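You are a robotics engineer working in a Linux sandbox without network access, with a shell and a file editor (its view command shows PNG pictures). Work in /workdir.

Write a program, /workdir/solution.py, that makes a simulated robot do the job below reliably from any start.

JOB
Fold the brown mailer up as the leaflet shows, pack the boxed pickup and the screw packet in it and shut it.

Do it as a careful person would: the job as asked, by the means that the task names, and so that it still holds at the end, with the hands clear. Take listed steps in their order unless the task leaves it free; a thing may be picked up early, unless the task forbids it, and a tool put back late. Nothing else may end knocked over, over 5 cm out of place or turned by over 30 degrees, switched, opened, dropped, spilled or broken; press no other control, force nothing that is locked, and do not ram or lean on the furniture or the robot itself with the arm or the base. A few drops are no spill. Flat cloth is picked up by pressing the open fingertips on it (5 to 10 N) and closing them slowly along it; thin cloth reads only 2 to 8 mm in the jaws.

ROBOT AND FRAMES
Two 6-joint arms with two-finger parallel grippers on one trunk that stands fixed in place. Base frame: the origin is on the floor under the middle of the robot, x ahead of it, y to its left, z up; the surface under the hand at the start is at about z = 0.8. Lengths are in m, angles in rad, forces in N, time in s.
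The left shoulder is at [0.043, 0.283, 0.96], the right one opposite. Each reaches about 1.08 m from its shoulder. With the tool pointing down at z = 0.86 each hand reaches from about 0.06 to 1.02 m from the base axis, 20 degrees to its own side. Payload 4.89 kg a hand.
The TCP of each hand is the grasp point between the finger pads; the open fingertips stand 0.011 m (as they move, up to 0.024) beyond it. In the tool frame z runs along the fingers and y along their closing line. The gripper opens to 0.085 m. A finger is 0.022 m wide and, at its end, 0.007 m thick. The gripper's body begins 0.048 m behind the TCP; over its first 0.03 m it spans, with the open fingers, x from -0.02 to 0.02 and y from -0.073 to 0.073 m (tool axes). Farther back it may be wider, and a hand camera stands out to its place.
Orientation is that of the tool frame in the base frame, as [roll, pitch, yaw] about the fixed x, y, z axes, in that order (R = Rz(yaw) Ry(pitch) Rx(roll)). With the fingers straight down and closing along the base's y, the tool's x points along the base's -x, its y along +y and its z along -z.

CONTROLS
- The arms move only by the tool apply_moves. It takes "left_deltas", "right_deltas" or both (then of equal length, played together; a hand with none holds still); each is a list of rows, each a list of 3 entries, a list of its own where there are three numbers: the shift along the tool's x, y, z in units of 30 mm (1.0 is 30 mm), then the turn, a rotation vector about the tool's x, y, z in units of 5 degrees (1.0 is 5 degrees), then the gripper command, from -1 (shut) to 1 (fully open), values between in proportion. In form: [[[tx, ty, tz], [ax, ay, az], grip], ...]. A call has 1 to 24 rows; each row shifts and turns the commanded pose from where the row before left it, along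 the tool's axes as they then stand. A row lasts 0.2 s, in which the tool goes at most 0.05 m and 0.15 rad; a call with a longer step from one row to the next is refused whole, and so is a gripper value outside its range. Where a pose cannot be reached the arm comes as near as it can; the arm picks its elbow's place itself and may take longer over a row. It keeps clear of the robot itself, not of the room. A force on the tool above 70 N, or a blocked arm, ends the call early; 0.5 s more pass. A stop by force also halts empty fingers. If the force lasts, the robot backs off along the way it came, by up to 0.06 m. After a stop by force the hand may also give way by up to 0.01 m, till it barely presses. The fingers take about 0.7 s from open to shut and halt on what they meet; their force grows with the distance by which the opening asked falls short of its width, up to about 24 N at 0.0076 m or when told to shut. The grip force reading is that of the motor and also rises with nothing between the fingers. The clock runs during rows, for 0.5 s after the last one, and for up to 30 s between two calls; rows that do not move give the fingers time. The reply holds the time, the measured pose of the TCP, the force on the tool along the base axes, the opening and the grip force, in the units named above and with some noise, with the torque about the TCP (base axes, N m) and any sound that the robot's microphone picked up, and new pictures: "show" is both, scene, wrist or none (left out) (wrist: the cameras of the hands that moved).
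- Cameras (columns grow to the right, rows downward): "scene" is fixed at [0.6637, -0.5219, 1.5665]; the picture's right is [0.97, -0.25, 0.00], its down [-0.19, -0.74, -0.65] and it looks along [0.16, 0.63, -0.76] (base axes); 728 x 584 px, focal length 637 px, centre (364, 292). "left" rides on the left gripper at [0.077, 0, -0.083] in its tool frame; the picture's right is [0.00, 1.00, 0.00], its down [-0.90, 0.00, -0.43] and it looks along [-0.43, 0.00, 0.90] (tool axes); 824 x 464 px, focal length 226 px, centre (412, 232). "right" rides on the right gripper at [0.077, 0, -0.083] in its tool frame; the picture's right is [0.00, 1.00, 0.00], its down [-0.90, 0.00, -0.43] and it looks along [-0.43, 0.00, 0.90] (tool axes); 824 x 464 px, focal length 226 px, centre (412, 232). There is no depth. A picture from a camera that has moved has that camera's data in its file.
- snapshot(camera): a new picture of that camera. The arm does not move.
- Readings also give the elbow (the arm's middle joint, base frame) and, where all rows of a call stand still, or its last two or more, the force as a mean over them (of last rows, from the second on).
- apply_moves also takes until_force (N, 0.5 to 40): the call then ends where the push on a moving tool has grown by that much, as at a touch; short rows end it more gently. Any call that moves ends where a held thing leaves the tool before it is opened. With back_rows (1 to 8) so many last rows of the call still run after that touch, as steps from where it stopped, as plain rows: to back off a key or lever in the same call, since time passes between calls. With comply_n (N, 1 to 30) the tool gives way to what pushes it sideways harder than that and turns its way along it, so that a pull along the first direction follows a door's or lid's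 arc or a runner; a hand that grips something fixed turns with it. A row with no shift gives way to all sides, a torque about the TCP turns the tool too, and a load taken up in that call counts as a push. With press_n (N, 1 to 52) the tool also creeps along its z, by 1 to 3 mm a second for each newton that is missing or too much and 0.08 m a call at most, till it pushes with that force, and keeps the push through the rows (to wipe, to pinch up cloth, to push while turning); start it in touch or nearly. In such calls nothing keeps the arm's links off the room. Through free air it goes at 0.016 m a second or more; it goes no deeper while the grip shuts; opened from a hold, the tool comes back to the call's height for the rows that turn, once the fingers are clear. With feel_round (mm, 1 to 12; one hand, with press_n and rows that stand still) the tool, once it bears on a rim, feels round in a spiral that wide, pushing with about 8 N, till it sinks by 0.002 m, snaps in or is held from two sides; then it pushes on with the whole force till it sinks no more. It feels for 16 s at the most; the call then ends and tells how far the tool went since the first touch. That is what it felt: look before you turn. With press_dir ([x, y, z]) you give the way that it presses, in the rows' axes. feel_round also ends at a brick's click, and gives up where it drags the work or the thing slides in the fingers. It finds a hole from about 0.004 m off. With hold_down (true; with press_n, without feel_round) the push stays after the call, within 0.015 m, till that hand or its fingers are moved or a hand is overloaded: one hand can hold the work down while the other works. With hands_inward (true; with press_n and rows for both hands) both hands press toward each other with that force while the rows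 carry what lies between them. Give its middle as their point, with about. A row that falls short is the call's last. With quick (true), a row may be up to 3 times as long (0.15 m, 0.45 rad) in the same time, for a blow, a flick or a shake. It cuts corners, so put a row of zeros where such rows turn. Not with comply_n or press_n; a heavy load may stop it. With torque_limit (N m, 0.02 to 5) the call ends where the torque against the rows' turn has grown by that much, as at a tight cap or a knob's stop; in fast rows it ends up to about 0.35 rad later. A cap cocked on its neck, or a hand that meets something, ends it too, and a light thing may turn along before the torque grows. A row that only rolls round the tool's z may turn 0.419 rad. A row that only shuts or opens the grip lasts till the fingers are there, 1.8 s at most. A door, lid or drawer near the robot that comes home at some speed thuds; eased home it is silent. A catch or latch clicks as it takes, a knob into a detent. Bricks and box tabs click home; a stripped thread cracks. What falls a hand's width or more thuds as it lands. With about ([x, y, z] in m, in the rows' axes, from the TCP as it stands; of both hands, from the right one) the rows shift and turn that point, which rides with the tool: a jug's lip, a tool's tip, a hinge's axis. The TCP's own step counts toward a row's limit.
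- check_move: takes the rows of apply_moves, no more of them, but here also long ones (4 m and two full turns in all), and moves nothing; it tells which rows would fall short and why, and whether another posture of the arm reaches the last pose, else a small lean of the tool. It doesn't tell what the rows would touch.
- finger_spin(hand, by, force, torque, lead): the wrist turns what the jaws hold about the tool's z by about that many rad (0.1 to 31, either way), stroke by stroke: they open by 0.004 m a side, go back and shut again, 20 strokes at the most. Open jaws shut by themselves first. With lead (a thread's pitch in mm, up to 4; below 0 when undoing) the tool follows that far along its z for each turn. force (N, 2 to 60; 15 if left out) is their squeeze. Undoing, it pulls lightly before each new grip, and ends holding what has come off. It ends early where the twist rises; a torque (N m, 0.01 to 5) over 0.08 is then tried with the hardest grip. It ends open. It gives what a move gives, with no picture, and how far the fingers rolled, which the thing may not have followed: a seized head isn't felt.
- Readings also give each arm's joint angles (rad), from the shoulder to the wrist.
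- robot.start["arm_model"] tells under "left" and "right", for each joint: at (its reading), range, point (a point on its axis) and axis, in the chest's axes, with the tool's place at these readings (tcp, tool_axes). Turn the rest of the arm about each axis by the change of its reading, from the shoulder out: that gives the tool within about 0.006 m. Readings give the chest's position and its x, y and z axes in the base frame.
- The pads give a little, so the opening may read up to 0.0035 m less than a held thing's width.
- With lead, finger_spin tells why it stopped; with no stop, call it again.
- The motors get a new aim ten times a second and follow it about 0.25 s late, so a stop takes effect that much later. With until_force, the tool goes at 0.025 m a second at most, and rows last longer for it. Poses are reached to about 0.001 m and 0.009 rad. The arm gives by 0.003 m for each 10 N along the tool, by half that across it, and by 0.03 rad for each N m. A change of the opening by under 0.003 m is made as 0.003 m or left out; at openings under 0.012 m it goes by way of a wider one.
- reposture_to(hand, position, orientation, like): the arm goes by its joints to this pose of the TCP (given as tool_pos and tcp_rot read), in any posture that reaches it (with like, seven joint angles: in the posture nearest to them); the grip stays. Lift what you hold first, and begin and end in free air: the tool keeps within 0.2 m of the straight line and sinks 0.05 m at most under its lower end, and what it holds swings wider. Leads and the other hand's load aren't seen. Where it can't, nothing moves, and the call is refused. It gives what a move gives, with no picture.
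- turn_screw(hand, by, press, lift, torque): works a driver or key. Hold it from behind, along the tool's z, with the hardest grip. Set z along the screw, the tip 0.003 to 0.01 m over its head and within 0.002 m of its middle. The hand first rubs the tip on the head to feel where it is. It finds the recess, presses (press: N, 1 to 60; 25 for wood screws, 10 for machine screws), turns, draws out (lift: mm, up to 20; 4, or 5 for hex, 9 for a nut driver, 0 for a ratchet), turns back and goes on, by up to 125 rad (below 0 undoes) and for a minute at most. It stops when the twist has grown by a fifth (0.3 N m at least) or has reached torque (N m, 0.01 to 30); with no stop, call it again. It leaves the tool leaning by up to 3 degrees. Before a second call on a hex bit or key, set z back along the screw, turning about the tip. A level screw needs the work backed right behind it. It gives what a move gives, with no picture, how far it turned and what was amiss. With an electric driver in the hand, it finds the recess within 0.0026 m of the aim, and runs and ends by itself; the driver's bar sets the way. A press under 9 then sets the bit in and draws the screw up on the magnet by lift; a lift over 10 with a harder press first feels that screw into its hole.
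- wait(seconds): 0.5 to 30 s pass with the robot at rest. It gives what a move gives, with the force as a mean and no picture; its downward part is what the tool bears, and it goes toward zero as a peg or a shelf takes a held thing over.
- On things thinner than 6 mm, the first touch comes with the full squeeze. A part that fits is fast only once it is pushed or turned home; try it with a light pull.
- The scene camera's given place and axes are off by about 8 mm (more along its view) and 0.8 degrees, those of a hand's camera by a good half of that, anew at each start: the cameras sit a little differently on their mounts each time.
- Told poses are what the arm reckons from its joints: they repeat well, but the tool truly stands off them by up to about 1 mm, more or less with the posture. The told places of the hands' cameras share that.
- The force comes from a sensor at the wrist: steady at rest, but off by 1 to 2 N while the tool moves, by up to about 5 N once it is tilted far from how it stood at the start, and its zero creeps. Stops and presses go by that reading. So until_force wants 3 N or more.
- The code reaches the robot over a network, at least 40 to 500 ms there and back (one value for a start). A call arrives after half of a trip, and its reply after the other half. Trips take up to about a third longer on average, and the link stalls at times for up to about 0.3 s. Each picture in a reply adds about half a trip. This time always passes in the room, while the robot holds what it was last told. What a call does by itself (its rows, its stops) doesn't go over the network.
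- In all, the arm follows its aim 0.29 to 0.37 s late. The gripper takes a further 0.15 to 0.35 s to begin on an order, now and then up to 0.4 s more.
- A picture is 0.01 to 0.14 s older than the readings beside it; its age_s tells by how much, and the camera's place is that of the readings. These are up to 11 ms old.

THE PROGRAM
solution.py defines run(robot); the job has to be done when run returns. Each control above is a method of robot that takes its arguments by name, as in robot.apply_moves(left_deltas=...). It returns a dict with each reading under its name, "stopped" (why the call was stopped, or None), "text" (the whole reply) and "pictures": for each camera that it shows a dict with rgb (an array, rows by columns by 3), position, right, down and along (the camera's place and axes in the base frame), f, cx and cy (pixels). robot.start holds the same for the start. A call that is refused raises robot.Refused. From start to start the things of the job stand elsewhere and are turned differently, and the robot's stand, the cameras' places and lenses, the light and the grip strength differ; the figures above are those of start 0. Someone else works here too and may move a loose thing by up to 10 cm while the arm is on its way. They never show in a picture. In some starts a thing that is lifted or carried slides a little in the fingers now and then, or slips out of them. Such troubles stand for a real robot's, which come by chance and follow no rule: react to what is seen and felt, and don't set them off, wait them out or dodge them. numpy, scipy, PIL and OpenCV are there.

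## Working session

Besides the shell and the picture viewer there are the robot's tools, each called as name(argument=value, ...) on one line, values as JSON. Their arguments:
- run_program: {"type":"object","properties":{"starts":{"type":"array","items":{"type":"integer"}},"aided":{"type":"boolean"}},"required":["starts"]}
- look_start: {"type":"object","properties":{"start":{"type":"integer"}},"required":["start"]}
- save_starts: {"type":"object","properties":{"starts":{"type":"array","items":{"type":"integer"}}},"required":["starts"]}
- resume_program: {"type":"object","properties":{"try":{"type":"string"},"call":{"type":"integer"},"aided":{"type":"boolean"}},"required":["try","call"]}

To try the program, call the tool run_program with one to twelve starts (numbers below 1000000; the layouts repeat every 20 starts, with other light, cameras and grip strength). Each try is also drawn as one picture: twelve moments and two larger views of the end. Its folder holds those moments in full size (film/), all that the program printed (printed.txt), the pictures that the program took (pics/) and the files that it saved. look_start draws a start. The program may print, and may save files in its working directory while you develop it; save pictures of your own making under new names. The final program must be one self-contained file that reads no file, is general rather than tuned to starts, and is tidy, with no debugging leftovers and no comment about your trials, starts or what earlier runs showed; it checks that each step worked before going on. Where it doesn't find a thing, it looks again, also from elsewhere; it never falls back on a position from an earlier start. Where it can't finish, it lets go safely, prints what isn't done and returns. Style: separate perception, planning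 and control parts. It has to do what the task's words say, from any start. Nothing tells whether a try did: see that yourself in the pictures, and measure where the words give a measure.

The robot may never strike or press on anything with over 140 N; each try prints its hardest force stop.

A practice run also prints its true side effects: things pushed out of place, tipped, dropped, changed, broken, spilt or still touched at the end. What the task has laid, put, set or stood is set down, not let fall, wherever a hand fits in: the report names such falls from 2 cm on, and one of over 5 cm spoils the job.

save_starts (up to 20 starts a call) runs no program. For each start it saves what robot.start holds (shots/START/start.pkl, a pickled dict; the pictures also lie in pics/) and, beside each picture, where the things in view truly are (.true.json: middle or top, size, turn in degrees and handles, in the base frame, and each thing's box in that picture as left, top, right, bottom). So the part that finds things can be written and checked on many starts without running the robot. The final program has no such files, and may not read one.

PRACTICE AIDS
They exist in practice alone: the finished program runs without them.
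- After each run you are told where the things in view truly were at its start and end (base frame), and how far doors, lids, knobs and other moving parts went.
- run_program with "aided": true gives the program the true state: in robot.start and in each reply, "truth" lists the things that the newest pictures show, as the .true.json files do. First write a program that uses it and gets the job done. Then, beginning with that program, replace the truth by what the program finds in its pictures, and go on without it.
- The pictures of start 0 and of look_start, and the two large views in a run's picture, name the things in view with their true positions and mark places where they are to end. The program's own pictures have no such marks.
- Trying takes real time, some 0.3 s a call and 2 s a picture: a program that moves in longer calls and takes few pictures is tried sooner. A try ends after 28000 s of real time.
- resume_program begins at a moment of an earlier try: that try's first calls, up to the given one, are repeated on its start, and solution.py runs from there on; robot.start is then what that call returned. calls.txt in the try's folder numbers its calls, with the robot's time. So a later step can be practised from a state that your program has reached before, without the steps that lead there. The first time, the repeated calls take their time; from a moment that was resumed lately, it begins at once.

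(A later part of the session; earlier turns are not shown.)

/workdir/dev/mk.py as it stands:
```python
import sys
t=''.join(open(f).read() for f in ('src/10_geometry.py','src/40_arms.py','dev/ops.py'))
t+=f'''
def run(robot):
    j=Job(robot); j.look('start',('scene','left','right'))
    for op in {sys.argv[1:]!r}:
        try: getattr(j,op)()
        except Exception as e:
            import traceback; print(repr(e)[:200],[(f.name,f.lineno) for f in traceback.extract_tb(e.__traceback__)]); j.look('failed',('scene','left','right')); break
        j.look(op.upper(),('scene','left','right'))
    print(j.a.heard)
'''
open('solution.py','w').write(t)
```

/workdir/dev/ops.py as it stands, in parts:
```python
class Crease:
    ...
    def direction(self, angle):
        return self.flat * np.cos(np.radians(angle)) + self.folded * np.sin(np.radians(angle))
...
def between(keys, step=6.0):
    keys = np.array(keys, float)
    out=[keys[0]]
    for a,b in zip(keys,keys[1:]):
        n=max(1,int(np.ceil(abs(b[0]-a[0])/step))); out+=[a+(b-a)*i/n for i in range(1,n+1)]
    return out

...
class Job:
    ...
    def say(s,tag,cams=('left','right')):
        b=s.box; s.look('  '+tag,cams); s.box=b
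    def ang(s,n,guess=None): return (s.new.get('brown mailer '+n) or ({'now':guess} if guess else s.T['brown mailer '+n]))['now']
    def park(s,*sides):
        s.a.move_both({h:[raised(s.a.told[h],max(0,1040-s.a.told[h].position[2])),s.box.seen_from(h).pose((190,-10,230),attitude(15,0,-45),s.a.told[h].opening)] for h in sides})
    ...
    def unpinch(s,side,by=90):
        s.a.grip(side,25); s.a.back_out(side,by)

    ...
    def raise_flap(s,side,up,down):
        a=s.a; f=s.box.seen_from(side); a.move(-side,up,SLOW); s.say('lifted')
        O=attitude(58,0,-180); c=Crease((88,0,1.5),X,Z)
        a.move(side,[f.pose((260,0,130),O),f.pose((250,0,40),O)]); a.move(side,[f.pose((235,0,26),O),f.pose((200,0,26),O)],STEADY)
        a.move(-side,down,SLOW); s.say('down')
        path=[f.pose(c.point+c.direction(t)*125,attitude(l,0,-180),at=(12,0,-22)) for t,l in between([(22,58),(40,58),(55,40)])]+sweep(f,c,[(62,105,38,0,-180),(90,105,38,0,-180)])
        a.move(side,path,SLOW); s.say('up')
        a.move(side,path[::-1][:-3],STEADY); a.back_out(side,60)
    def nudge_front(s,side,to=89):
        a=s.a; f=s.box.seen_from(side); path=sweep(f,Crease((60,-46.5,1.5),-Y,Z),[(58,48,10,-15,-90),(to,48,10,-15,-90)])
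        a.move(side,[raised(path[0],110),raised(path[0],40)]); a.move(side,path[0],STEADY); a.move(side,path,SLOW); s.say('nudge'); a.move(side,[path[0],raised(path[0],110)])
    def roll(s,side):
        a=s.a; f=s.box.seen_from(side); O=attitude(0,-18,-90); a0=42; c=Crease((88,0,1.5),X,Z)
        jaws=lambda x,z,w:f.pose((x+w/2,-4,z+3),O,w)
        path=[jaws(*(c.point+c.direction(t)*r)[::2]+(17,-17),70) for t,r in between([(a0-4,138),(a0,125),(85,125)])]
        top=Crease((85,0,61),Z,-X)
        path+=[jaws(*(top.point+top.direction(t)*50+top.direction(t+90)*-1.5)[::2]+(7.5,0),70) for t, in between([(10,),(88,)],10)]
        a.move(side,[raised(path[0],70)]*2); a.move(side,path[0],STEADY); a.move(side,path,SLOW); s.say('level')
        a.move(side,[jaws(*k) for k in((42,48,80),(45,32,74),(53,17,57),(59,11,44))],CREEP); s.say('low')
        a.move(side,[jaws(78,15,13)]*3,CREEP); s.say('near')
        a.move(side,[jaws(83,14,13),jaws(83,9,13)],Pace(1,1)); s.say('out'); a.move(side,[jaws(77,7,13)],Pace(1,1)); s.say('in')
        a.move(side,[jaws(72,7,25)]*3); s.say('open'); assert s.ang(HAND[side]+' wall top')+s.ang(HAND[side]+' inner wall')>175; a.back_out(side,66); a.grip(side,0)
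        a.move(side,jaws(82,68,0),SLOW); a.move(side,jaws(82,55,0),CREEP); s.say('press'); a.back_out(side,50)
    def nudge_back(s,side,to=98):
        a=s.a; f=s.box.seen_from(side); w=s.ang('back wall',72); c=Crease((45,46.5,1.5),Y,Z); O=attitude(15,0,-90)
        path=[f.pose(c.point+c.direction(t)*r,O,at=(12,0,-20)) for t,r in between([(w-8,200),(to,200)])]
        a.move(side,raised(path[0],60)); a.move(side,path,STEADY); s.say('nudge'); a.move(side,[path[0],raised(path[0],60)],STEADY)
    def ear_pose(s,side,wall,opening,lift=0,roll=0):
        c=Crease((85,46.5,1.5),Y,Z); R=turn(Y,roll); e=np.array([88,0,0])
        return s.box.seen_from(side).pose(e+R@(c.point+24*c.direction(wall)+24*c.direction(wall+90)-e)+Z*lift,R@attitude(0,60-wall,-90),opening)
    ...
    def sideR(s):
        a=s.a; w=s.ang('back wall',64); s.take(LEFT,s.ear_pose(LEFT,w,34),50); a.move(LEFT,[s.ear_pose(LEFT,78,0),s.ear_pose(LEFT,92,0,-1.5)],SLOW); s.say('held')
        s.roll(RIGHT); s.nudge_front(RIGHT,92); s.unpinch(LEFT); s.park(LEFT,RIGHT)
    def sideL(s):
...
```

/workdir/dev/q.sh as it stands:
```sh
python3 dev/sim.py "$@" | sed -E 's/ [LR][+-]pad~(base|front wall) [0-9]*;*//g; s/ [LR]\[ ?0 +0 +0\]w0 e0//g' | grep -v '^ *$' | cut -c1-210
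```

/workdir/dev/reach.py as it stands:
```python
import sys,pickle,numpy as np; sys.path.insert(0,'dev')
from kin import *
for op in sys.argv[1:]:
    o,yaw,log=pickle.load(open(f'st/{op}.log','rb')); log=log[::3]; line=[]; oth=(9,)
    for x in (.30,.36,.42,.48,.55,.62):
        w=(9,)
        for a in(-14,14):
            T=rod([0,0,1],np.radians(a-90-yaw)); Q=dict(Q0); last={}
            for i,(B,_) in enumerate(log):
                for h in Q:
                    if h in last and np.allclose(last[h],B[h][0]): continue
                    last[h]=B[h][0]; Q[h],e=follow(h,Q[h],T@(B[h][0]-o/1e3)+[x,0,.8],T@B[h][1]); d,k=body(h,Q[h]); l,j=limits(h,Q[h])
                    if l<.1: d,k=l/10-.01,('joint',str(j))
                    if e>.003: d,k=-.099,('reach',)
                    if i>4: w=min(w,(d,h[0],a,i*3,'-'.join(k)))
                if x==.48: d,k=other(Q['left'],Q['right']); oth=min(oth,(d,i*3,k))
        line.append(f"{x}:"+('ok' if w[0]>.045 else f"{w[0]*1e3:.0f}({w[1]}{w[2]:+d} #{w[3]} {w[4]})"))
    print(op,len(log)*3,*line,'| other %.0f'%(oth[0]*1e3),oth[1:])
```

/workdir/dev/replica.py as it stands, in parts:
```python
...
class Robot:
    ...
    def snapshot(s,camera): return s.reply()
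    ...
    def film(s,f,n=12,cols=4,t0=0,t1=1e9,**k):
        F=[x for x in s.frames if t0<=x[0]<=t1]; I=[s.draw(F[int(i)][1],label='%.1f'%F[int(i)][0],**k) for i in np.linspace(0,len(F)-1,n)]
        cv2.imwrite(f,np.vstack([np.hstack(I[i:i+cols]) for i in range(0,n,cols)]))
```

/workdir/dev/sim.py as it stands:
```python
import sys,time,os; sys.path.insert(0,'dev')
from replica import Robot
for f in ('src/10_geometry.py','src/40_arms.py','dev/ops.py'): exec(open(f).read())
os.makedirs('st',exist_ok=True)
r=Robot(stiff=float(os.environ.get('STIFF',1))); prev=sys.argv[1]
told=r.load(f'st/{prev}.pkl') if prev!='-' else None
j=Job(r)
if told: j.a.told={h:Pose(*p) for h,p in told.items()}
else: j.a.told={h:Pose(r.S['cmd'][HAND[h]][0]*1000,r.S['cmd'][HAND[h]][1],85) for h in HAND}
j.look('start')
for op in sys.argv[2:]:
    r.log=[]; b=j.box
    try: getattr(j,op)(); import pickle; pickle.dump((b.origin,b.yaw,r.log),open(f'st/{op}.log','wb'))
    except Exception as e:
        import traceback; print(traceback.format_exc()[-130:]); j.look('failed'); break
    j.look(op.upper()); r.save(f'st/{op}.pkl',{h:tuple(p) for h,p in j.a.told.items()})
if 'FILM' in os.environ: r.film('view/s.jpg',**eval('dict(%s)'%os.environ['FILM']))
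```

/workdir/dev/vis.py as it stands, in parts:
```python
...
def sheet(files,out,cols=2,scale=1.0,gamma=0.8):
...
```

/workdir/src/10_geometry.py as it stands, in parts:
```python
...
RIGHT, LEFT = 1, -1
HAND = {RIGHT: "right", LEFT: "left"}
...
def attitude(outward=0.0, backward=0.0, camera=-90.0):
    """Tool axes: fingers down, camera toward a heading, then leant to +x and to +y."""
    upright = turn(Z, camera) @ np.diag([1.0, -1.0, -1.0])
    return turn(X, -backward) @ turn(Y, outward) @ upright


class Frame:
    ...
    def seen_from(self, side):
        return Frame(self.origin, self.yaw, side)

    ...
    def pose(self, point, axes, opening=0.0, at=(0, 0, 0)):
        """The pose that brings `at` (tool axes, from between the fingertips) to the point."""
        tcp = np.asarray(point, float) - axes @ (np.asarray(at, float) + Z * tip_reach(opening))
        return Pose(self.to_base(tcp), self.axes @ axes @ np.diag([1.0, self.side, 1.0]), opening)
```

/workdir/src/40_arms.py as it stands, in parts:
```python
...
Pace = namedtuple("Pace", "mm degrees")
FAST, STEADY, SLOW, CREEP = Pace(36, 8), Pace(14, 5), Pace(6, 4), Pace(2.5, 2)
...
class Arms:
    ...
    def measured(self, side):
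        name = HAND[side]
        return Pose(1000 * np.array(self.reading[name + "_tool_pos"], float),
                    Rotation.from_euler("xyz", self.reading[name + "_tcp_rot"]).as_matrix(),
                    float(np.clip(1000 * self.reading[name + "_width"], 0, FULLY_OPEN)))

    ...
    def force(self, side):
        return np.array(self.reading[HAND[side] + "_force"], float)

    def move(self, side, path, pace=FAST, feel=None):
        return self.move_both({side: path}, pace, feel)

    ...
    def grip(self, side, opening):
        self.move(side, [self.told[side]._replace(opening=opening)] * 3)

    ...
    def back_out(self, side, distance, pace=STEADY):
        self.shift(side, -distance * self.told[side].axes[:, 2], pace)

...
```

```bash
cd /workdir && python3 - <<'E'
t=open('dev/ops.py').read()
t=t.replace("path=[jaws(*(c.point+c.direction(t)*r)[::2]+(17,-17),70) for t,r in between([(a0-4,138),(a0,125),(85,125)])]","path=[f.pose(c.point+c.direction(t)*r-9*Y,attitude(l,-18,-90),70,at=(0,50,-17)) for t,r,l in between([(28,148,25),(40,126,25),(85,125,0)])]")
t=t.replace("(90,105,38,0,-180)","(96,105,38,0,-180)").replace("s.ear_pose(LEFT,92,0,-1.5)","s.ear_pose(LEFT,92,0),s.ear_pose(LEFT,92,0,-4)")
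open('dev/ops.py','w').write(t)
E
sh dev/q.sh earsL liftR >/dev/null; sh dev/q.sh liftR sideR 2>&1 | sed -E 's/ [lr][fb]e=[789][0-9]//g; s/ [LR][+-]pad~(left back ear) [0-9]*;*//g' | grep -v '^ *$' | cut -c1-170 | head -12; python3 dev/reach.py sideR;  python3 dev/mk.py liftR sideR sideL bend
```

```text
start #2 ([533, -30, 802], -92, 0) bw=65 fw=77 row=39 L[0 0 0]w23 e0
  held #9 ([533, -30, 802], -92, 0) bw=92 fw=77 row=39 L[ 1  1 11]w3 e3
  level #17 ([528, -26, 802], -95, 0) bw=72 fw=77 l=-4 riw=26 rlw=12 row=90 rwt=65 L[ 2 -1  6]w3 e0 R[0 1 3]w69 e1
       R+follower~right inner wall 52; R+pad~right inner wall 3
  low #21 ([535, -33, 802], -90, 0) bw=72 fw=78 l=-4 riw=70 rlw=12 row=88 rwt=84 L[-1  0  0]w3 e0 R[-2  1  1]w43 e0
       R+pad~right inner wall 3
  near #25 ([536, -31, 803], -90, 1) bw=74 fw=77 l=-4 riw=106 rlw=12 row=89 rwt=72 L[-10   5   0]w3 e1 R[ 9 -5 -1]w12 e1
       L+link~left front ear 4; R+pad~right inner wall 9; R-link~right outer wall 3; R-pad~right outer wall 14
  out #29 ([536, -33, 802], -89, 0) bw=73 fw=77 l=-4 riw=99 rlw=12 row=89 rwt=81 L[ 3 -1  0]w3 e0 R[-2  0  1]w11 e0
       L+link~left front ear 3; R+pad~right inner wall 6; R-pad~right outer wall 11
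  in #33 ([536, -30, 802], -90, 0) bw=74 fw=77 l=-4 riw=100 rlw=12 row=90 rwt=79 L[-7  4  0]w3 e1 R[ 9 -3  4]w12 e2
       R+pad~right inner wall 2; R-pad~right outer wall 11
sideR 204 0.3:-99(r-14 #36 reach) 0.36:-21(r-14 #42 joint-2) 0.42:-13(r-14 #42 joint-2) 0.48:ok 0.55:ok 0.62:ok | other 20 (114, ('knuckle', 'knuckle'))
```

resume_program(try="024_start13", call=185, aided=true)

```text
start 13: the program ran to its end; ended at 460 s after 57 calls; force stops 0; side effects: order box left back ear is still touched; order box right side is still touched; picture: runs/026_start13/film.png
truly, at the start (base frame, m): brown mailer middle [0.629, -0.102, 0.801], turned -83.0 degrees; boxed pickup middle [0.871, 0.053, 0.809], turned -164.0 degrees; brown mailer inside top [0.633, -0.101, 0.803], turned -83.0 degrees; screw packet middle [0.763, -0.382, 0.808], turned -101.0 degrees; brown mailer right front ear middle [0.567, -0.215, 0.801], turned to -0.0 degrees (shut 90.0, open 0.0); brown mailer right inner wall middle [0.65, -0.283, 0.801], turned to -0.0 degrees (shut 90.0, open 0.0); brown mailer right wall top middle [0.647, -0.252, 0.801], turned to -0.0 degrees (shut 90.0, open 0.0); brown mailer right outer wall middle [0.643, -0.219, 0.801], turned to -0.0 degrees (shut 90.0, open 0.0); brown mailer front wall middle [0.554, -0.11, 0.801], turned to -0.0 degrees (shut 90.0, open 0.0); brown mailer right back ear middle [0.715, -0.197, 0.801], turned to 0.0 degrees (shut 90.0, open 0.0); felt polishing block middle [0.539, -0.557, 0.818], turned -104.0 degrees; brown mailer back wall middle [0.705, -0.093, 0.801], turned to -0.0 degrees (shut 90.0, open 0.0); brown mailer right lid wing middle [0.79, -0.182, 0.801], turned to 0.0 degrees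 (shut 90.0, open 0.0); brown mailer left front ear middle [0.543, -0.006, 0.801], turned to -0.0 degrees (shut 90.0, open 0.0); brown mailer left outer wall middle [0.616, 0.015, 0.801], turned to -0.0 degrees (shut 90.0, open 0.0); brown mailer lid middle [0.779, -0.084, 0.801], turned to -0.0 degrees (shut 90.0, open 0.0)
truly, at the end (base frame, m): brown mailer middle [0.532, -0.03, 0.801], turned -91.0 degrees; boxed pickup middle [0.871, 0.053, 0.809], turned -164.0 degrees; brown mailer inside top [0.536, -0.03, 0.803], turned -91.0 degrees; screw packet middle [0.763, -0.382, 0.808], turned -101.0 degrees; brown mailer right front ear middle [0.499, -0.116, 0.832], turned to 84.8 degrees (shut 90.0, open 0.0); brown mailer left back ear middle [0.559, 0.055, 0.829], turned to 89.2 degrees (shut 90.0, open 0.0); brown mailer right back ear middle [0.555, -0.116, 0.829], turned to 85.7 degrees (shut 90.0, open 0.0); brown mailer left front ear middle [0.503, 0.058, 0.832], turned to 85.1 degrees (shut 90.0, open 0.0); brown mailer right outer wall middle [0.53, -0.146, 0.811], turned to 18.1 degrees (shut 90.0, open 0.0); brown mailer left outer wall middle [0.535, 0.088, 0.802], turned to 0.9 degrees (shut 90.0, open 0.0); brown mailer right wall top middle [0.529, -0.177, 0.821], turned to 0.2 degrees (shut 90.0, open 0.0); brown mailer left lid wing middle [0.576, 0.068, 0.905], turned to 0.2 degrees (shut 90.0, open 0.0); brown mailer left wall top middle [0.536, 0.121, 0.803], turned to 1.1 degrees (shut 90.0, open 0.0); brown mailer right lid wing middle [0.572, -0.129, 0.905], turned to -1.4 degrees (shut 90.0, open 0.0); brown mailer front wall middle [0.481, -0.028, 0.83], turned to 81.2 degrees (shut 90.0, open 0.0); brown mailer back wall middle [0.577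, -0.031, 0.831], turned to 92.5 degrees (shut 90.0, open 0.0)
truly, parts that move: brown mailer right front ear turns from 90 (shut) to 0 (open) degrees: -0 at the start, -0 to 89.5 on the way, 84.8 at the end; brown mailer right inner wall turns from 90 (shut) to 0 (open) degrees: -0 at the start, -0 to 6.2 on the way, 0.3 at the end; brown mailer right wall top turns from 90 (shut) to 0 (open) degrees: -0 at the start, -0 to 7.1 on the way, 0.2 at the end; brown mailer right outer wall turns from 90 (shut) to 0 (open) degrees: -0 at the start, -0 to 90 on the way, 18.1 at the end; brown mailer front wall turns from 90 (shut) to 0 (open) degrees: -0 at the start, -0 to 88.8 on the way, 81.2 at the end; brown mailer right back ear turns from 90 (shut) to 0 (open) degrees: 0 at the start, 0 to 89.5 on the way, 85.7 at the end; brown mailer back wall turns from 90 (shut) to 0 (open) degrees: -0 at the start, -0 to 92.5 on the way, 92.5 at the end; brown mailer right lid wing turns from 90 (shut) to 0 (open) degrees: 0 at the start, -1.4 to 0 on the way, -1.4 at the end
start #3 ([531, -30, 801], -92, 0)  L[0 0 0]w0 e0 R[ 0 -1  0]w0 e0
  lifted #9 ([530, -30, 837], -92, 8) bw=66 fw=60 L[-1  1  0]w3 e1 R[ 0 -1  1]w0 e0
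  down #14 ([531, -30, 802], -92, 0) bw=66 fw=89 riw=6 row=13 rwt=7 L[0 0 1]w3 e2 R[1 0 2]w0 e0
  up #18 ([531, -30, 802], -92, 0) bw=66 fw=89 riw=6 row=90 rwt=7 L[-1  0  2]w3 e2 R[1 0 1]w0 e1
LIFTR #26 ([531, -30, 801], -92, 0) bw=66 fw=82 L[-1 -1  1]w25 e1 R[1 0 0]w0 e0
  held #32 ([533, -30, 802], -91, 0) bw=92 fw=81 L[-1 -1  6]w3 e3 R[ 1 -1  1]w0 e0
  level #39 ([532, -29, 802], -91, 0) bw=92 row=43 L[-2  0  6]w3 e3 R[ 1 -1  0]w70 e1
  low #42 ([532, -29, 801], -91, 0) bw=92 fw=81 row=23 L[-2  0  5]w3 e3 R[0 0 0]w45 e2
  near #45 ([532, -29, 801], -91, 0) bw=92 row=32 L[-2  0  6]w3 e3 R[ 0  0 -1]w13 e2
  out #48 ([532, -29, 801], -91, 0) bw=92 row=26 L[-1  0  5]w3 e3 R[ 1 -1  2]w13 e1
  in #51 ([532, -29, 801], -91, 0) fw=81 row=28 L[-2  0  5]w3 e3 R[0 0 0]w13 e1
  open #54 ([532, -30, 801], -91, 0) bw=92 fw=81 row=18 L[-1  1  5]w3 e3 R[ 0 -1  1]w25 e1
AssertionError() [('run', 355), ('sideR', 342), ('roll', 328)]
failed #57 ([532, -30, 801], -91, 0) bw=92 fw=81 row=18 L[-1  1  5]w3 e3 R[ 0 -1  1]w25 e1
[]
```

```bash
cd /workdir && cat > /tmp/f.py <<'E'
import sys; sys.argv=['','liftR','sideR']
import io,contextlib
with contextlib.redirect_stdout(io.StringIO()): exec(open('dev/sim.py').read())
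import mujoco
ts=[(t,np.degrees(q[r.qa[r.hn.index('right outer wall')]])) for t,q in r.frames]
t0=[t for t,a in ts if abs(a-ts[0][1])>2][0]
r.film('view/s.jpg',n=8,t0=t0-.5,t1=t0+4,az=0,el=5,size=(360,300),scale=800)
E
python3 /tmp/f.py
```

```text
(no output)
```

View /workdir/view/s.jpg

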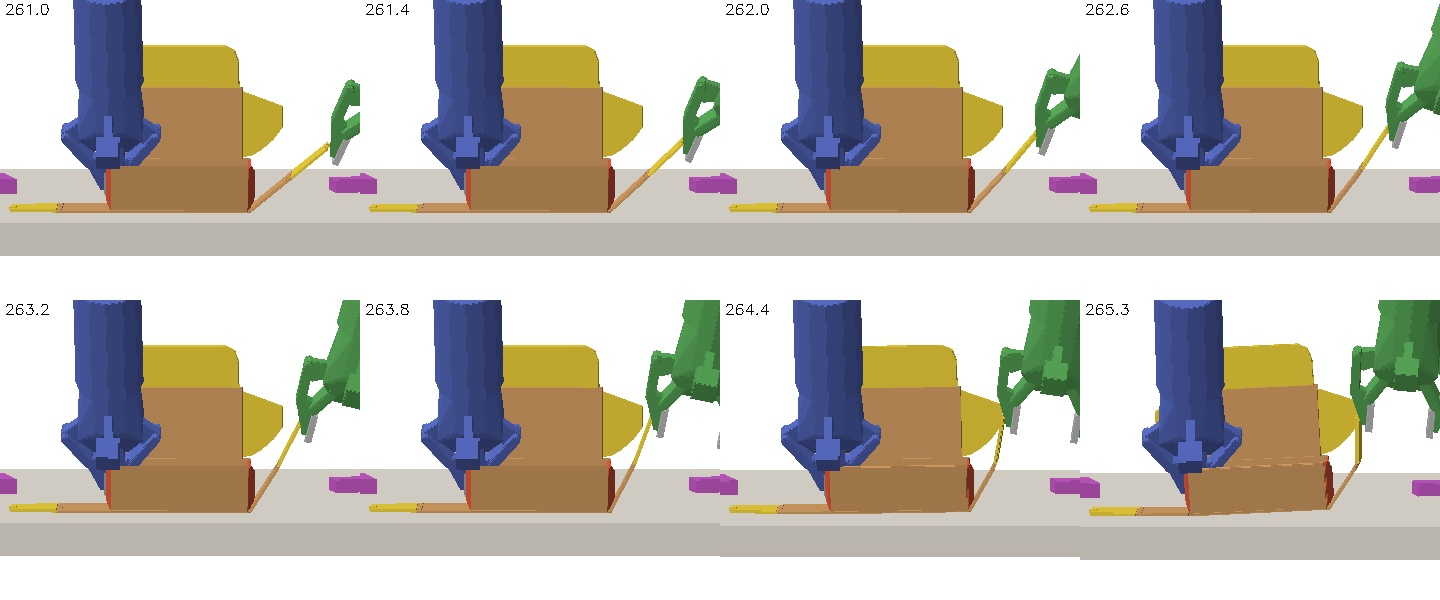

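```bash
cd /workdir && ls runs/026_start13/film; sed -n 216,226p runs/026_start13/calls.txt | cut -c1-200; python3 -c "
import sys,glob; sys.path.insert(0,'dev')
from vis import *
F=sorted(glob.glob('runs/026_start13/film/*.png'))
sheet(F[6:10],'view/a.jpg',2,.7)"
```

```text
00_379s.png
01_379s.png
02_379s.png
03_403s.png
04_403s.png
05_419s.png
06_419s.png
07_444s.png
08_444s.png
09_460s.png
10_460s.png
11_460s.png
216 428.8 s snapshot
217 428.8 s snapshot
218 431.0 s apply_moves
219 432.7 s apply_moves
220 438.2 s apply_moves
221 443.8 s apply_moves
222 445.5 s apply_moves
223 445.6 s snapshot
224 445.7 s snapshot
225 450.6 s apply_moves
226 450.7 s snapshot
```

View /workdir/view/a.jpg

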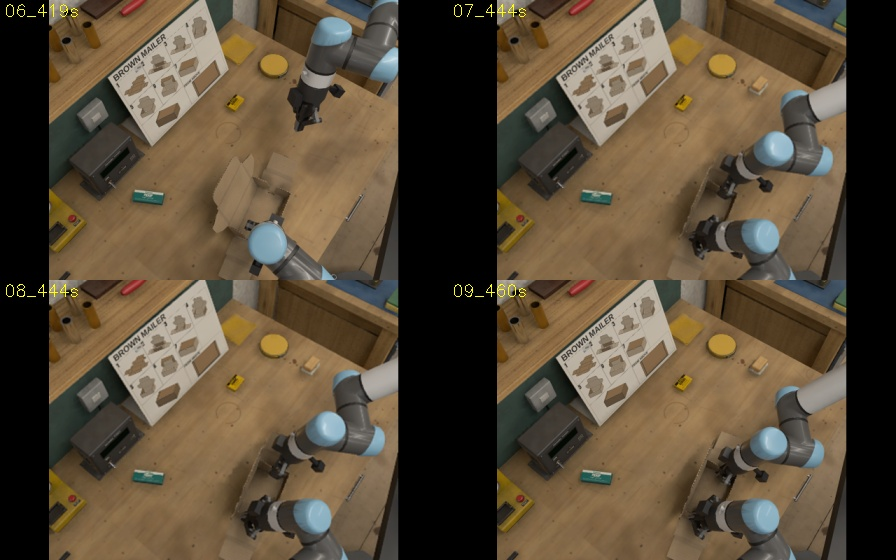

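```bash
cd /workdir && python3 - <<'E'
t=open('dev/ops.py').read()
t=t.replace("    def roll(s,side):","    def roll(s,side,square=None):").replace("a.move(side,path,SLOW); s.say('level')","a.move(side,path[:6],SLOW); s.say('r1'); a.move(side,path[6:12],SLOW); s.say('r2'); a.move(side,path[12:],SLOW)\n        if square: a.move(-side,square,SLOW)\n        s.say('level'); assert s.ang(HAND[side]+' wall top')>30")
t=t.replace("a.move(LEFT,[s.ear_pose(LEFT,78,0),s.ear_pose(LEFT,92,0),s.ear_pose(LEFT,92,0,-4)],SLOW)","a.move(LEFT,[s.ear_pose(LEFT,78,0,-2)],SLOW)").replace("s.roll(RIGHT); s.nudge_front(RIGHT,92)","s.roll(RIGHT,[s.ear_pose(LEFT,91,0,-1),s.ear_pose(LEFT,91,0,-5)]); s.nudge_front(RIGHT,92)")
open('dev/ops.py','w').write(t)
E
sh dev/q.sh liftR sideR 2>&1 | sed -E 's/ [lr][fb]e=[789][0-9]//g; s/ [LR][+-]pad~(left back ear) [0-9]*;*//g' | grep -v '^ *$' | cut -c1-170 | head -12; python3 dev/mk.py sideR sideL bend
```

```text
start #2 ([533, -30, 802], -92, 0) bw=65 fw=77 row=39 L[0 0 0]w23 e0
  held #9 ([533, -30, 802], -92, 0) bw=79 fw=77 row=39 L[ 0 -1  3]w3 e1
  r1 #15 ([533, -30, 802], -92, 0) bw=78 fw=77 row=56 L[0 0 1]w3 e0 R[0 0 0]w69 e0
       R+follower~right inner wall 1
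  r2 #19 ([531, -28, 802], -94, 0) bw=78 fw=77 riw=8 row=90 rwt=9 L[-1  0  1]w3 e0 R[1 0 0]w69 e0
       R+follower~right inner wall 1
  level #24 ([529, -28, 802], -95, 0) bw=91 fw=77 riw=20 row=90 rwt=71 L[-1  2 11]w3 e3 R[-1  0  2]w69 e1
       R+follower~right inner wall 2; R+pad~right inner wall 2
  low #28 ([529, -28, 802], -95, 0) bw=91 fw=78 riw=72 row=88 rwt=87 L[ 0 -1  5]w3 e2 R[-2  0  2]w44 e1
       R+pad~right inner wall 3
  near #32 ([530, -30, 802], -93, 0) bw=91 fw=78 riw=98 row=89 rwt=83 L[ 3 -2 -1]w3 e2 R[-4  2  0]w13 e1
       R+pad~right inner wall 17; R-pad~right outer wall 14
```

resume_program(try="026_start13", call=211, aided=true)

```text
start 13: the program ran to its end; ended at 535 s after 89 calls; force stops 0; side effects: order box right inner is still touched; order box left inner is still touched; picture: runs/027_start13/film.png
truly, at the start (base frame, m): brown mailer middle [0.629, -0.102, 0.801], turned -83.0 degrees; boxed pickup middle [0.871, 0.053, 0.809], turned -164.0 degrees; brown mailer inside top [0.633, -0.101, 0.803], turned -83.0 degrees; screw packet middle [0.763, -0.382, 0.808], turned -101.0 degrees; brown mailer right front ear middle [0.567, -0.215, 0.801], turned to -0.0 degrees (shut 90.0, open 0.0); brown mailer right inner wall middle [0.65, -0.283, 0.801], turned to -0.0 degrees (shut 90.0, open 0.0); brown mailer right wall top middle [0.647, -0.252, 0.801], turned to -0.0 degrees (shut 90.0, open 0.0); brown mailer right outer wall middle [0.643, -0.219, 0.801], turned to -0.0 degrees (shut 90.0, open 0.0); brown mailer front wall middle [0.554, -0.11, 0.801], turned to -0.0 degrees (shut 90.0, open 0.0); brown mailer right back ear middle [0.715, -0.197, 0.801], turned to 0.0 degrees (shut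 90.0, open 0.0); felt polishing block middle [0.539, -0.557, 0.818], turned -104.0 degrees; brown mailer back wall middle [0.705, -0.093, 0.801], turned to -0.0 degrees (shut 90.0, open 0.0); brown mailer right lid wing middle [0.79, -0.182, 0.801], turned to 0.0 degrees (shut 90.0, open 0.0); brown mailer left front ear middle [0.543, -0.006, 0.801], turned to -0.0 degrees (shut 90.0, open 0.0); brown mailer left outer wall middle [0.616, 0.015, 0.801], turned to -0.0 degrees (shut 90.0, open 0.0); brown mailer lid middle [0.779, -0.084, 0.801], turned to -0.0 degrees (shut 90.0, open 0.0)
truly, at the end (base frame, m): brown mailer middle [0.555, 0.004, 0.802], turned -87.0 degrees; boxed pickup middle [0.871, 0.053, 0.809], turned -164.0 degrees; brown mailer inside top [0.559, 0.005, 0.803], turned -87.0 degrees; screw packet middle [0.763, -0.382, 0.808], turned -101.0 degrees; brown mailer right inner wall middle [0.563, -0.133, 0.825], turned to 126.4 degrees (shut 90.0, open 0.0); brown mailer left inner wall middle [0.552, 0.061, 0.887], turned to 3.6 degrees (shut 90.0, open 0.0); brown mailer right front ear middle [0.52, -0.089, 0.835], turned to 71.2 degrees (shut 90.0, open 0.0); brown mailer right outer wall middle [0.562, -0.113, 0.801], turned to -0.0 degrees (shut 90.0, open 0.0); brown mailer left wall top middle [0.551, 0.082, 0.863], turned to 28.9 degrees (shut 90.0, open 0.0); brown mailer right wall top middle [0.563, -0.146, 0.801], turned to -0.4 degrees (shut 90.0, open 0.0); brown mailer right back ear middle [0.6, -0.082, 0.835], turned to 80.2 degrees (shut 90.0, open 0.0); brown mailer left front ear middle [0.51, 0.08, 0.835], turned to 110.1 degrees (shut 90.0, open 0.0); brown mailer front wall middle [0.497, 0.001, 0.828], turned to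 66.1 degrees (shut 90.0, open 0.0); brown mailer left outer wall middle [0.55, 0.088, 0.831], turned to 98.4 degrees (shut 90.0, open 0.0); brown mailer left back ear middle [0.591, 0.084, 0.835], turned to 110.4 degrees (shut 90.0, open 0.0); brown mailer right lid wing middle [0.649, -0.089, 0.896], turned to 0.0 degrees (shut 90.0, open 0.0)
truly, parts that move: brown mailer right front ear turns from 90 (shut) to 0 (open) degrees: -0 at the start, -0 to 97.4 on the way, 71.2 at the end; brown mailer right inner wall turns from 90 (shut) to 0 (open) degrees: -0 at the start, -0 to 133.4 on the way, 126.4 at the end; brown mailer right wall top turns from 90 (shut) to 0 (open) degrees: -0 at the start, -0.4 to 87.9 on the way, -0.4 at the end; brown mailer right outer wall turns from 90 (shut) to 0 (open) degrees: -0 at the start, -0 to 91.4 on the way, -0 at the end; brown mailer front wall turns from 90 (shut) to 0 (open) degrees: -0 at the start, -0 to 88.8 on the way, 66.1 at the end; brown mailer right back ear turns from 90 (shut) to 0 (open) degrees: 0 at the start, 0 to 96 on the way, 80.2 at the end; brown mailer back wall turns from 90 (shut) to 0 (open) degrees: -0 at the start, -0 to 91.4 on the way, 72.1 at the end; brown mailer right lid wing turns from 90 (shut) to 0 (open) degrees: 0 at the start, 0 to 0 on the way, 0 at the end
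start #3 ([531, -30, 801], -92, 0) bw=66 fw=82 L[ 0 -1  1]w25 e0 R[1 0 1]w0 e0
  held #9 ([533, -33, 802], -90, 0) bw=78 fw=81 L[0 0 2]w3 e1 R[0 0 0]w0 e0
  r1 #14 ([533, -33, 802], -90, 0) bw=78 fw=81 row=57 L[-1  0  2]w3 e1 R[ 1 -1  0]w70 e1
  r2 #17 ([532, -32, 803], -91, 1) bw=78 riw=8 row=90 rwt=10 L[-2  0  2]w3 e1 R[ 3 -1  0]w70 e1
  level #21 ([532, -32, 801], -91, 0) bw=91 riw=10 row=90 rwt=78 L[-1 -2  8]w3 e4 R[1 0 1]w70 e1
  low #24 ([532, -32, 801], -91, 0) fw=81 riw=66 row=90 rwt=88 L[ 0 -2  8]w3 e4 R[0 1 0]w44 e2
  near #27 ([533, -32, 803], -90, 1) fw=82 riw=102 row=89 rwt=72 L[-2 -1  8]w3 e4 R[ 2 -1 -3]w15 e1
   > 28 stopped in row 10 (right hand): the held thing left the tool; the commanded pose is now the measured one
  out #31 ([533, -34, 801], -90, 0) fw=82 riw=106 row=90 rwt=70 L[0 0 1]w3 e4 R[0 0 0]w14 e1
  in #34 ([533, -32, 801], -90, 0) bw=91 fw=82 riw=107 row=90 rwt=70 L[-5  2  0]w3 e4 R[ 7 -2  3]w15 e1
  open #37 ([532, -33, 802], -91, 0) fw=82 riw=106 row=90 rwt=70 L[0 0 0]w3 e5 R[ 1 -1  0]w25 e1
  press #43 ([532, -33, 801], -91, 0) bw=91 riw=66 row=88 rwt=86 L[0 0 1]w3 e5 R[-2  1 10]w0 e4
  nudge #49 ([536, -36, 802], -88, 0) bw=91 fw=81 riw=61 row=51 rwt=50 L[-1  1  1]w3 e5 R[ 1 -1  0]w0 e1
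SIDER #56 ([536, -36, 801], -88, 0) riw=61 row=51 rwt=50 L[0 0 0]w25 e4 R[ 1 -1  1]w0 e1
  held #61 ([546, -5, 817], -82, 7) bw=77 fw=81 rbe=70 rfe=64 riw=105 row=3 rwt=37 L[-1  0  1]w25 e4 R[ 6  1 14]w24 e6
  lifted #64 ([544, -9, 848], -82, 21) bw=77 fw=82 rbe=70 rfe=62 riw=124 row=5 rwt=16 L[-1  0  1]w25 e4 R[ 5  2 18]w23 e7
  down #69 ([546, -2, 824], -83, 11) fw=82 low=3 rbe=70 rfe=61 riw=133 row=6 rwt=5 L[0 1 1]w0 e4 R[ 5  0 14]w21 e6
  up #73 ([545, -9, 841], -82, 26) lbe=142 lfe=137 low=100 rbe=80 rfe=80 riw=133 row=26 L[-5  3  4]w0 e5 R[ 4  1 16]w21 e7
  r1 #80 ([555, 4, 806], -87, 3) low=71 rbe=80 rfe=71 riw=127 row=3 L[-1  0  0]w70 e4 R[ 6  1 20]w17 e9
  r2 #83 ([555, 2, 824], -87, 15) lbe=123 lfe=120 liw=10 low=99 lwt=14 rbe=80 rfe=71 riw=126 row=14 L[-2  1  2]w70 e4 R[ 7  1 20]w17 e9
  level #86 ([555, 4, 802], -87, 0) fw=66 lbe=110 lfe=110 liw=4 low=98 lwt=29 rbe=80 rfe=71 riw=126 L[-2  0  5]w70 e6 R[ 7  1 20]w17 e9
AssertionError() [('run', 357), ('sideL', 347), ('roll', 326)]
failed #89 ([555, 4, 802], -87, 0) fw=66 lbe=110 lfe=110 liw=4 low=98 lwt=29 rbe=80 rfe=71 riw=126 L[-2  0  5]w70 e6 R[ 7  1 20]w17 e9
[]
```

```bash
cd /workdir && python3 - <<'E'
t=open('dev/ops.py').read()
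a=t.index("        a.move(side,[jaws(78,15,13)]*3"); b=t.index("    def nudge_back")
t=t[:a]+'''        s.lock(side)
    def lock(s,side):
        a=s.a; f=s.box.seen_from(side); O=attitude(0,-18,-90); jaws=lambda x,z,w:f.pose((x+w/2,-4,z+3),O,w)
        a.move(side,[jaws(76,14,16)]+[jaws(80,15,9.8)]*3,SLOW); s.say('near')
        a.move(side,[jaws(81,14,9.8),jaws(81,5,9.8)],Pace(1.5,1)); s.say('slid')
        a.move(side,[jaws(72,6,25)]*3); s.say('open'); a.back_out(side,67); a.grip(side,0)
        a.move(side,jaws(83,68,0),SLOW); a.move(side,jaws(83,55,0),CREEP); s.say('press'); a.back_out(side,50); s.say('off')
        assert s.ang(HAND[side]+' wall top')+s.ang(HAND[side]+' inner wall')>175
    def x6(s): s.lock(RIGHT); s.nudge_front(RIGHT,92); s.unpinch(LEFT); s.park(LEFT,RIGHT)
'''+t[b:]
open('dev/ops.py','w').write(t)
E
sh dev/q.sh liftR sideR 2>&1 | sed -E 's/ [lr][fb]e=[789][0-9]//g; s/ [LR][+-]pad~(left back ear) [0-9]*;*//g' | grep -v '^ *$' | cut -c1-170 | tail -13 | grep -v '^     '; python3 dev/mk.py sideR sideL bend
```

```text
  low #28 ([529, -28, 802], -95, 0) bw=91 fw=78 riw=72 row=88 rwt=87 L[ 0 -1  5]w3 e2 R[-2  0  2]w44 e1
  near #32 ([530, -30, 802], -93, 0) bw=91 fw=78 riw=101 row=89 rwt=79 L[ 6 -4 14]w3 e2 R[-11   4  -2]w13 e1
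  slid #36 ([529, -30, 802], -93, 0) bw=89 fw=78 riw=97 row=89 rwt=84 L[ 7 -5  8]w3 e2 R[-14   5   8]w15 e2
  open #40 ([530, -30, 802], -92, 0) bw=89 fw=78 riw=98 row=89 rwt=81 L[ 0 -1  5]w3 e1 R[0 0 0]w23 e0
  press #47 ([530, -29, 802], -93, 0) bw=89 fw=79 riw=89 row=89 rwt=91 L[ 0 -1  0]w3 e1 R[-2 -1 26]w0 e7
  off #51 ([530, -29, 802], -93, 0) bw=89 fw=79 riw=95 row=89 rwt=84 L[ 0 -1  2]w3 e1
  nudge #57 ([538, -34, 802], -87, 0) bw=89 fw=81 riw=97 row=89 rwt=82 L[0 0 1]w3 e0
SIDER #64 ([538, -34, 802], -87, 0) bw=81 fw=81 riw=97 row=89 rwt=82 L[0 0 0]w23 e0
```

resume_program(try="026_start13", call=211, aided=true)

```text
start 13: the program ran to its end; ended at 469 s after 46 calls; force stops 0; side effects: order box left back ear is still touched; picture: runs/028_start13/film.png
truly, at the start (base frame, m): brown mailer middle [0.629, -0.102, 0.801], turned -83.0 degrees; boxed pickup middle [0.871, 0.053, 0.809], turned -164.0 degrees; brown mailer inside top [0.633, -0.101, 0.803], turned -83.0 degrees; screw packet middle [0.763, -0.382, 0.808], turned -101.0 degrees; brown mailer right front ear middle [0.567, -0.215, 0.801], turned to -0.0 degrees (shut 90.0, open 0.0); brown mailer right inner wall middle [0.65, -0.283, 0.801], turned to -0.0 degrees (shut 90.0, open 0.0); brown mailer right wall top middle [0.647, -0.252, 0.801], turned to -0.0 degrees (shut 90.0, open 0.0); brown mailer right outer wall middle [0.643, -0.219, 0.801], turned to -0.0 degrees (shut 90.0, open 0.0); brown mailer front wall middle [0.554, -0.11, 0.801], turned to -0.0 degrees (shut 90.0, open 0.0); brown mailer right back ear middle [0.715, -0.197, 0.801], turned to 0.0 degrees (shut 90.0, open 0.0); felt polishing block middle [0.539, -0.557, 0.818],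 turned -104.0 degrees; brown mailer back wall middle [0.705, -0.093, 0.801], turned to -0.0 degrees (shut 90.0, open 0.0); brown mailer right lid wing middle [0.79, -0.182, 0.801], turned to 0.0 degrees (shut 90.0, open 0.0); brown mailer left front ear middle [0.543, -0.006, 0.801], turned to -0.0 degrees (shut 90.0, open 0.0); brown mailer left outer wall middle [0.616, 0.015, 0.801], turned to -0.0 degrees (shut 90.0, open 0.0); brown mailer lid middle [0.779, -0.084, 0.801], turned to -0.0 degrees (shut 90.0, open 0.0)
truly, at the end (base frame, m): brown mailer middle [0.53, -0.03, 0.802], turned -93.0 degrees; boxed pickup middle [0.871, 0.053, 0.809], turned -164.0 degrees; brown mailer inside top [0.534, -0.03, 0.803], turned -93.0 degrees; screw packet middle [0.763, -0.382, 0.808], turned -101.0 degrees; brown mailer left back ear middle [0.56, 0.053, 0.829], turned to 91.3 degrees (shut 90.0, open 0.0); brown mailer left front ear middle [0.504, 0.059, 0.832], turned to 85.1 degrees (shut 90.0, open 0.0); brown mailer left outer wall middle [0.537, 0.088, 0.802], turned to 0.6 degrees (shut 90.0, open 0.0); brown mailer left lid wing middle [0.579, 0.066, 0.905], turned to 0.2 degrees (shut 90.0, open 0.0); brown mailer right inner wall middle [0.524, -0.127, 0.862], turned to 63.2 degrees (shut 90.0, open 0.0); brown mailer right lid wing middle [0.568, -0.13, 0.905], turned to 0.0 degrees (shut 90.0, open 0.0); brown mailer left wall top middle [0.538, 0.121, 0.802], turned to 1.1 degrees (shut 90.0, open 0.0); brown mailer right wall top middle [0.522, -0.154, 0.851], turned to 48.9 degrees (shut 90.0, open 0.0); brown mailer back wall middle [0.575, -0.032, 0.831], turned to 91.4 degrees (shut 90.0, open 0.0); brown mailer right front ear middle [0.494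, -0.114, 0.832], turned to 84.8 degrees (shut 90.0, open 0.0); brown mailer front wall middle [0.479, -0.027, 0.83], turned to 81.4 degrees (shut 90.0, open 0.0); brown mailer left inner wall middle [0.54, 0.153, 0.804], turned to 0.8 degrees (shut 90.0, open 0.0)
truly, parts that move: brown mailer right front ear turns from 90 (shut) to 0 (open) degrees: -0 at the start, -0 to 96.9 on the way, 84.8 at the end; brown mailer right inner wall turns from 90 (shut) to 0 (open) degrees: -0 at the start, -0 to 110.2 on the way, 63.2 at the end; brown mailer right wall top turns from 90 (shut) to 0 (open) degrees: -0 at the start, -0 to 87.2 on the way, 48.9 at the end; brown mailer right outer wall turns from 90 (shut) to 0 (open) degrees: -0 at the start, -0 to 91.4 on the way, 50.8 at the end; brown mailer front wall turns from 90 (shut) to 0 (open) degrees: -0 at the start, -0 to 81.5 on the way, 81.4 at the end; brown mailer right back ear turns from 90 (shut) to 0 (open) degrees: 0 at the start, 0 to 95.5 on the way, 86.9 at the end; brown mailer back wall turns from 90 (shut) to 0 (open) degrees: -0 at the start, -0 to 91.4 on the way, 91.4 at the end; brown mailer right lid wing turns from 90 (shut) to 0 (open) degrees: 0 at the start, 0 to 0 on the way, 0 at the end
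start #3 ([531, -30, 801], -92, 0) bw=66 fw=82 L[ 0 -1  1]w25 e0 R[1 0 1]w0 e0
  held #9 ([534, -32, 801], -91, 0) bw=78 fw=81 L[-1  0  2]w3 e1 R[1 0 0]w0 e0
  r1 #14 ([534, -32, 802], -90, 0) bw=78 fw=81 row=57 L[-1  0  2]w3 e1 R[ 1 -1  0]w70 e1
  r2 #17 ([532, -31, 802], -91, 0) bw=78 riw=8 row=90 rwt=9 L[-1  0  2]w3 e1 R[ 2 -1  0]w70 e1
  level #21 ([532, -31, 801], -92, 0) bw=91 riw=10 row=90 rwt=78 L[-1  0  9]w3 e4 R[1 0 1]w70 e2
  low #24 ([532, -31, 801], -91, 0) fw=81 riw=67 row=90 rwt=87 L[-1 -1 10]w3 e4 R[0 0 1]w44 e1
  near #27 ([532, -31, 803], -92, 1) fw=81 riw=109 row=90 rwt=70 L[-1  3  8]w3 e4 R[ 3 -1 -3]w10 e1
   > 28 stopped in row 7 (right hand): the held thing left the tool; the commanded pose is now the measured one
  slid #31 ([533, -31, 802], -91, 0) fw=81 riw=110 row=90 rwt=70 L[-1  1  1]w3 e4 R[ 1 -1  2]w10 e1
  open #34 ([533, -31, 802], -91, 0) bw=91 fw=81 riw=101 row=89 rwt=69 L[0 0 0]w3 e4 R[1 0 0]w25 e1
  press #40 ([530, -30, 801], -93, 0) bw=91 riw=70 row=51 rwt=49 L[0 1 0]w3 e4 R[ 0  0 18]w0 e8
  off #43 ([530, -30, 802], -93, 0) bw=91 fw=81 riw=63 rwt=49 L[0 1 0]w3 e4 R[ 1 -1 -1]w0 e1
AssertionError() [('run', 362), ('sideR', 349), ('roll', 328), ('lock', 335)]
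failed #46 ([530, -30, 802], -93, 0) bw=91 fw=81 riw=63 rwt=49 L[0 1 0]w3 e4 R[ 1 -1 -1]w0 e1
[]
```

```bash
cd /workdir && cat >> dev/ops.py <<'E'
    def tab(s,side,tag=''):
        T={t['name']:t for t in s.robot.snapshot(camera=HAND[-side])['truth']}; n='brown mailer '+HAND[side]
        if not all(n+k in T for k in(' outer wall',' wall top',' inner wall')): T.update({t['name']:t for t in s.robot.snapshot(camera=HAND[side])['truth']})
        q=[T[n+k]['now'] for k in(' outer wall',' wall top',' inner wall')]; c=np.radians(np.cumsum(q)); L=np.array([59.2,6.8,60])
        print(tag,*np.round(q,1),'tab %.1f %.2f'%(88+L@np.cos(c),1.5+L@np.sin(c)),np.round(s.box.seen_from(side).axes.T@s.a.force(side)).astype(int),'w%.1f'%s.a.measured(side).opening)
    def x7(s):
        side=RIGHT; a=s.a; f=s.box.seen_from(side); O=attitude(0,-18,-90); jaws=lambda x,z,w:f.pose((x+w/2,-4,z+3),O,w)
        a.move(side,[jaws(60,20,42),jaws(75,20,15)]+[jaws(75,20,15)]*2,SLOW); s.tab(side,'near')
        for k in range(1,10): a.move(side,jaws(75+k,20-k,15)); s.tab(side,75+k)
        for k in range(1,8): a.move(side,jaws(84-k,11-k*.8,15)); s.tab(side,84-k)
        a.move(side,[jaws(72,6,25)]*3); s.tab(side,'open')
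E
python3 dev/mk.py x7
```

```text
(no output)
```

resume_program(try="028_start13", call=235, aided=true)

```text
start 13: the program ran to its end; ended at 475 s after 43 calls; force stops 0; side effects: order box left back ear is still touched; order box right inner is still touched; picture: runs/029_start13/film.png
truly, at the start (base frame, m): brown mailer middle [0.629, -0.102, 0.801], turned -83.0 degrees; boxed pickup middle [0.871, 0.053, 0.809], turned -164.0 degrees; brown mailer inside top [0.633, -0.101, 0.803], turned -83.0 degrees; screw packet middle [0.763, -0.382, 0.808], turned -101.0 degrees; brown mailer right front ear middle [0.567, -0.215, 0.801], turned to -0.0 degrees (shut 90.0, open 0.0); brown mailer right inner wall middle [0.65, -0.283, 0.801], turned to -0.0 degrees (shut 90.0, open 0.0); brown mailer right wall top middle [0.647, -0.252, 0.801], turned to -0.0 degrees (shut 90.0, open 0.0); brown mailer right outer wall middle [0.643, -0.219, 0.801], turned to -0.0 degrees (shut 90.0, open 0.0); brown mailer front wall middle [0.554, -0.11, 0.801], turned to -0.0 degrees (shut 90.0, open 0.0); brown mailer right back ear middle [0.715, -0.197, 0.801], turned to 0.0 degrees (shut 90.0, open 0.0); felt polishing block middle [0.539, -0.557, 0.818], turned -104.0 degrees; brown mailer back wall middle [0.705, -0.093, 0.801], turned to -0.0 degrees (shut 90.0, open 0.0); brown mailer right lid wing middle [0.79, -0.182, 0.801], turned to 0.0 degrees (shut 90.0, open 0.0); brown mailer left front ear middle [0.543, -0.006, 0.801], turned to -0.0 degrees (shut 90.0, open 0.0); brown mailer left outer wall middle [0.616, 0.015, 0.801], turned to -0.0 degrees (shut 90.0, open 0.0); brown mailer lid middle [0.779, -0.084, 0.801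], turned to -0.0 degrees (shut 90.0, open 0.0)
truly, at the end (base frame, m): brown mailer middle [0.534, -0.033, 0.802], turned -90.0 degrees; boxed pickup middle [0.871, 0.053, 0.809], turned -164.0 degrees; brown mailer inside top [0.538, -0.033, 0.803], turned -90.0 degrees; screw packet middle [0.763, -0.382, 0.808], turned -101.0 degrees; brown mailer right inner wall middle [0.534, -0.11, 0.834], turned to 94.0 degrees (shut 90.0, open 0.0); brown mailer right outer wall middle [0.534, -0.122, 0.831], turned to 89.0 degrees (shut 90.0, open 0.0); brown mailer right front ear middle [0.503, -0.119, 0.832], turned to 89.2 degrees (shut 90.0, open 0.0); brown mailer left back ear middle [0.56, 0.052, 0.829], turned to 87.7 degrees (shut 90.0, open 0.0); brown mailer right wall top middle [0.534, -0.119, 0.862], turned to 75.0 degrees (shut 90.0, open 0.0); brown mailer left front ear middle [0.503, 0.053, 0.832], turned to 85.1 degrees (shut 90.0, open 0.0); brown mailer left outer wall middle [0.534, 0.085, 0.802], turned to 0.9 degrees (shut 90.0, open 0.0); brown mailer left lid wing middle [0.577, 0.065, 0.905], turned to 0.2 degrees (shut 90.0, open 0.0); brown mailer left wall top middle [0.534, 0.117, 0.802], turned to 1.1 degrees (shut 90.0, open 0.0); brown mailer front wall middle [0.483, -0.033, 0.83], turned to 81.4 degrees (shut 90.0, open 0.0); brown mailer back wall middle [0.58, -0.033, 0.831], turned to 91.3 degrees (shut 90.0, open 0.0); brown mailer right lid wing middle [0.577, -0.132, 0.905], turned to 0.0 degrees (shut 90.0, open 0.0)
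truly, parts that move: brown mailer right front ear turns from 90 (shut) to 0 (open) degrees: -0 at the start, -0 to 96.9 on the way, 89.2 at the end; brown mailer right inner wall turns from 90 (shut) to 0 (open) degrees: -0 at the start, -0 to 96.8 on the way, 94 at the end; brown mailer right wall top turns from 90 (shut) to 0 (open) degrees: -0 at the start, -0 to 87.2 on the way, 75 at the end; brown mailer right outer wall turns from 90 (shut) to 0 (open) degrees: -0 at the start, -0 to 91.4 on the way, 89 at the end; brown mailer front wall turns from 90 (shut) to 0 (open) degrees: -0 at the start, -0 to 81.5 on the way, 81.4 at the end; brown mailer right back ear turns from 90 (shut) to 0 (open) degrees: 0 at the start, 0 to 95.5 on the way, 89.3 at the end; brown mailer back wall turns from 90 (shut) to 0 (open) degrees: -0 at the start, -0 to 91.4 on the way, 91.3 at the end; brown mailer right lid wing turns from 90 (shut) to 0 (open) degrees: 0 at the start, 0 to 0 on the way, 0 at the end
start #3 ([532, -31, 801], -91, 0) fw=81 riw=67 row=90 rwt=87 L[-1  0  9]w3 e0 R[0 0 0]w44 e0
near 89.1 77.1 93.2 tab 71.3 3.34 [ 1  0 -1] w16.8
76 89.1 76.8 93.7 tab 71.5 3.33 [-1 -1 -1] w16.8
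77 89.1 76.6 94.0 tab 71.6 3.34 [-3  1  0] w16.3
78 89.1 76.3 94.5 tab 71.8 3.34 [-5  0  3] w16.3
79 89.1 76.2 94.7 tab 71.9 3.33 [-7 -1  5] w16.1
   > 14 stopped in row 1 (right hand): the held thing left the tool; the commanded pose is now the measured one
80 89.2 76.0 94.9 tab 71.9 3.32 [-6  1  5] w16.1
81 89.2 76.0 94.9 tab 71.9 3.32 [-7  1  7] w16.1
82 89.2 76.0 94.9 tab 71.9 3.32 [-8  1  8] w16.1
83 89.2 76.0 95.0 tab 72.0 3.31 [-9  0 10] w16.1
84 89.2 76.0 95.0 tab 72.0 3.31 [-9  0 11] w16.1
83 89.2 76.0 95.0 tab 72.0 3.31 [-8  0 11] w16.3
82 89.2 75.9 95.1 tab 72.0 3.32 [-6  1 11] w16.3
81 89.2 75.9 95.1 tab 72.0 3.32 [-2  0 11] w16.8
80 89.2 75.9 95.2 tab 72.1 3.30 [-1  0 12] w17.3
79 89.2 75.8 95.3 tab 72.1 3.31 [ 1 -1 12] w17.3
78 89.6 75.0 96.1 tab 72.2 3.29 [ 3 -1 12] w17.3
77 89.7 74.4 96.8 tab 72.3 3.32 [ 3 -1 11] w17.3
open 89.0 75.0 94.1 tab 70.1 3.85 [0 0 0] w25.7
X7 #43 ([534, -33, 802], -90, 0) bw=91 fw=81 riw=94 row=89 rwt=75 L[0 0 0]w3 e1 R[0 0 0]w26 e1
[]
```

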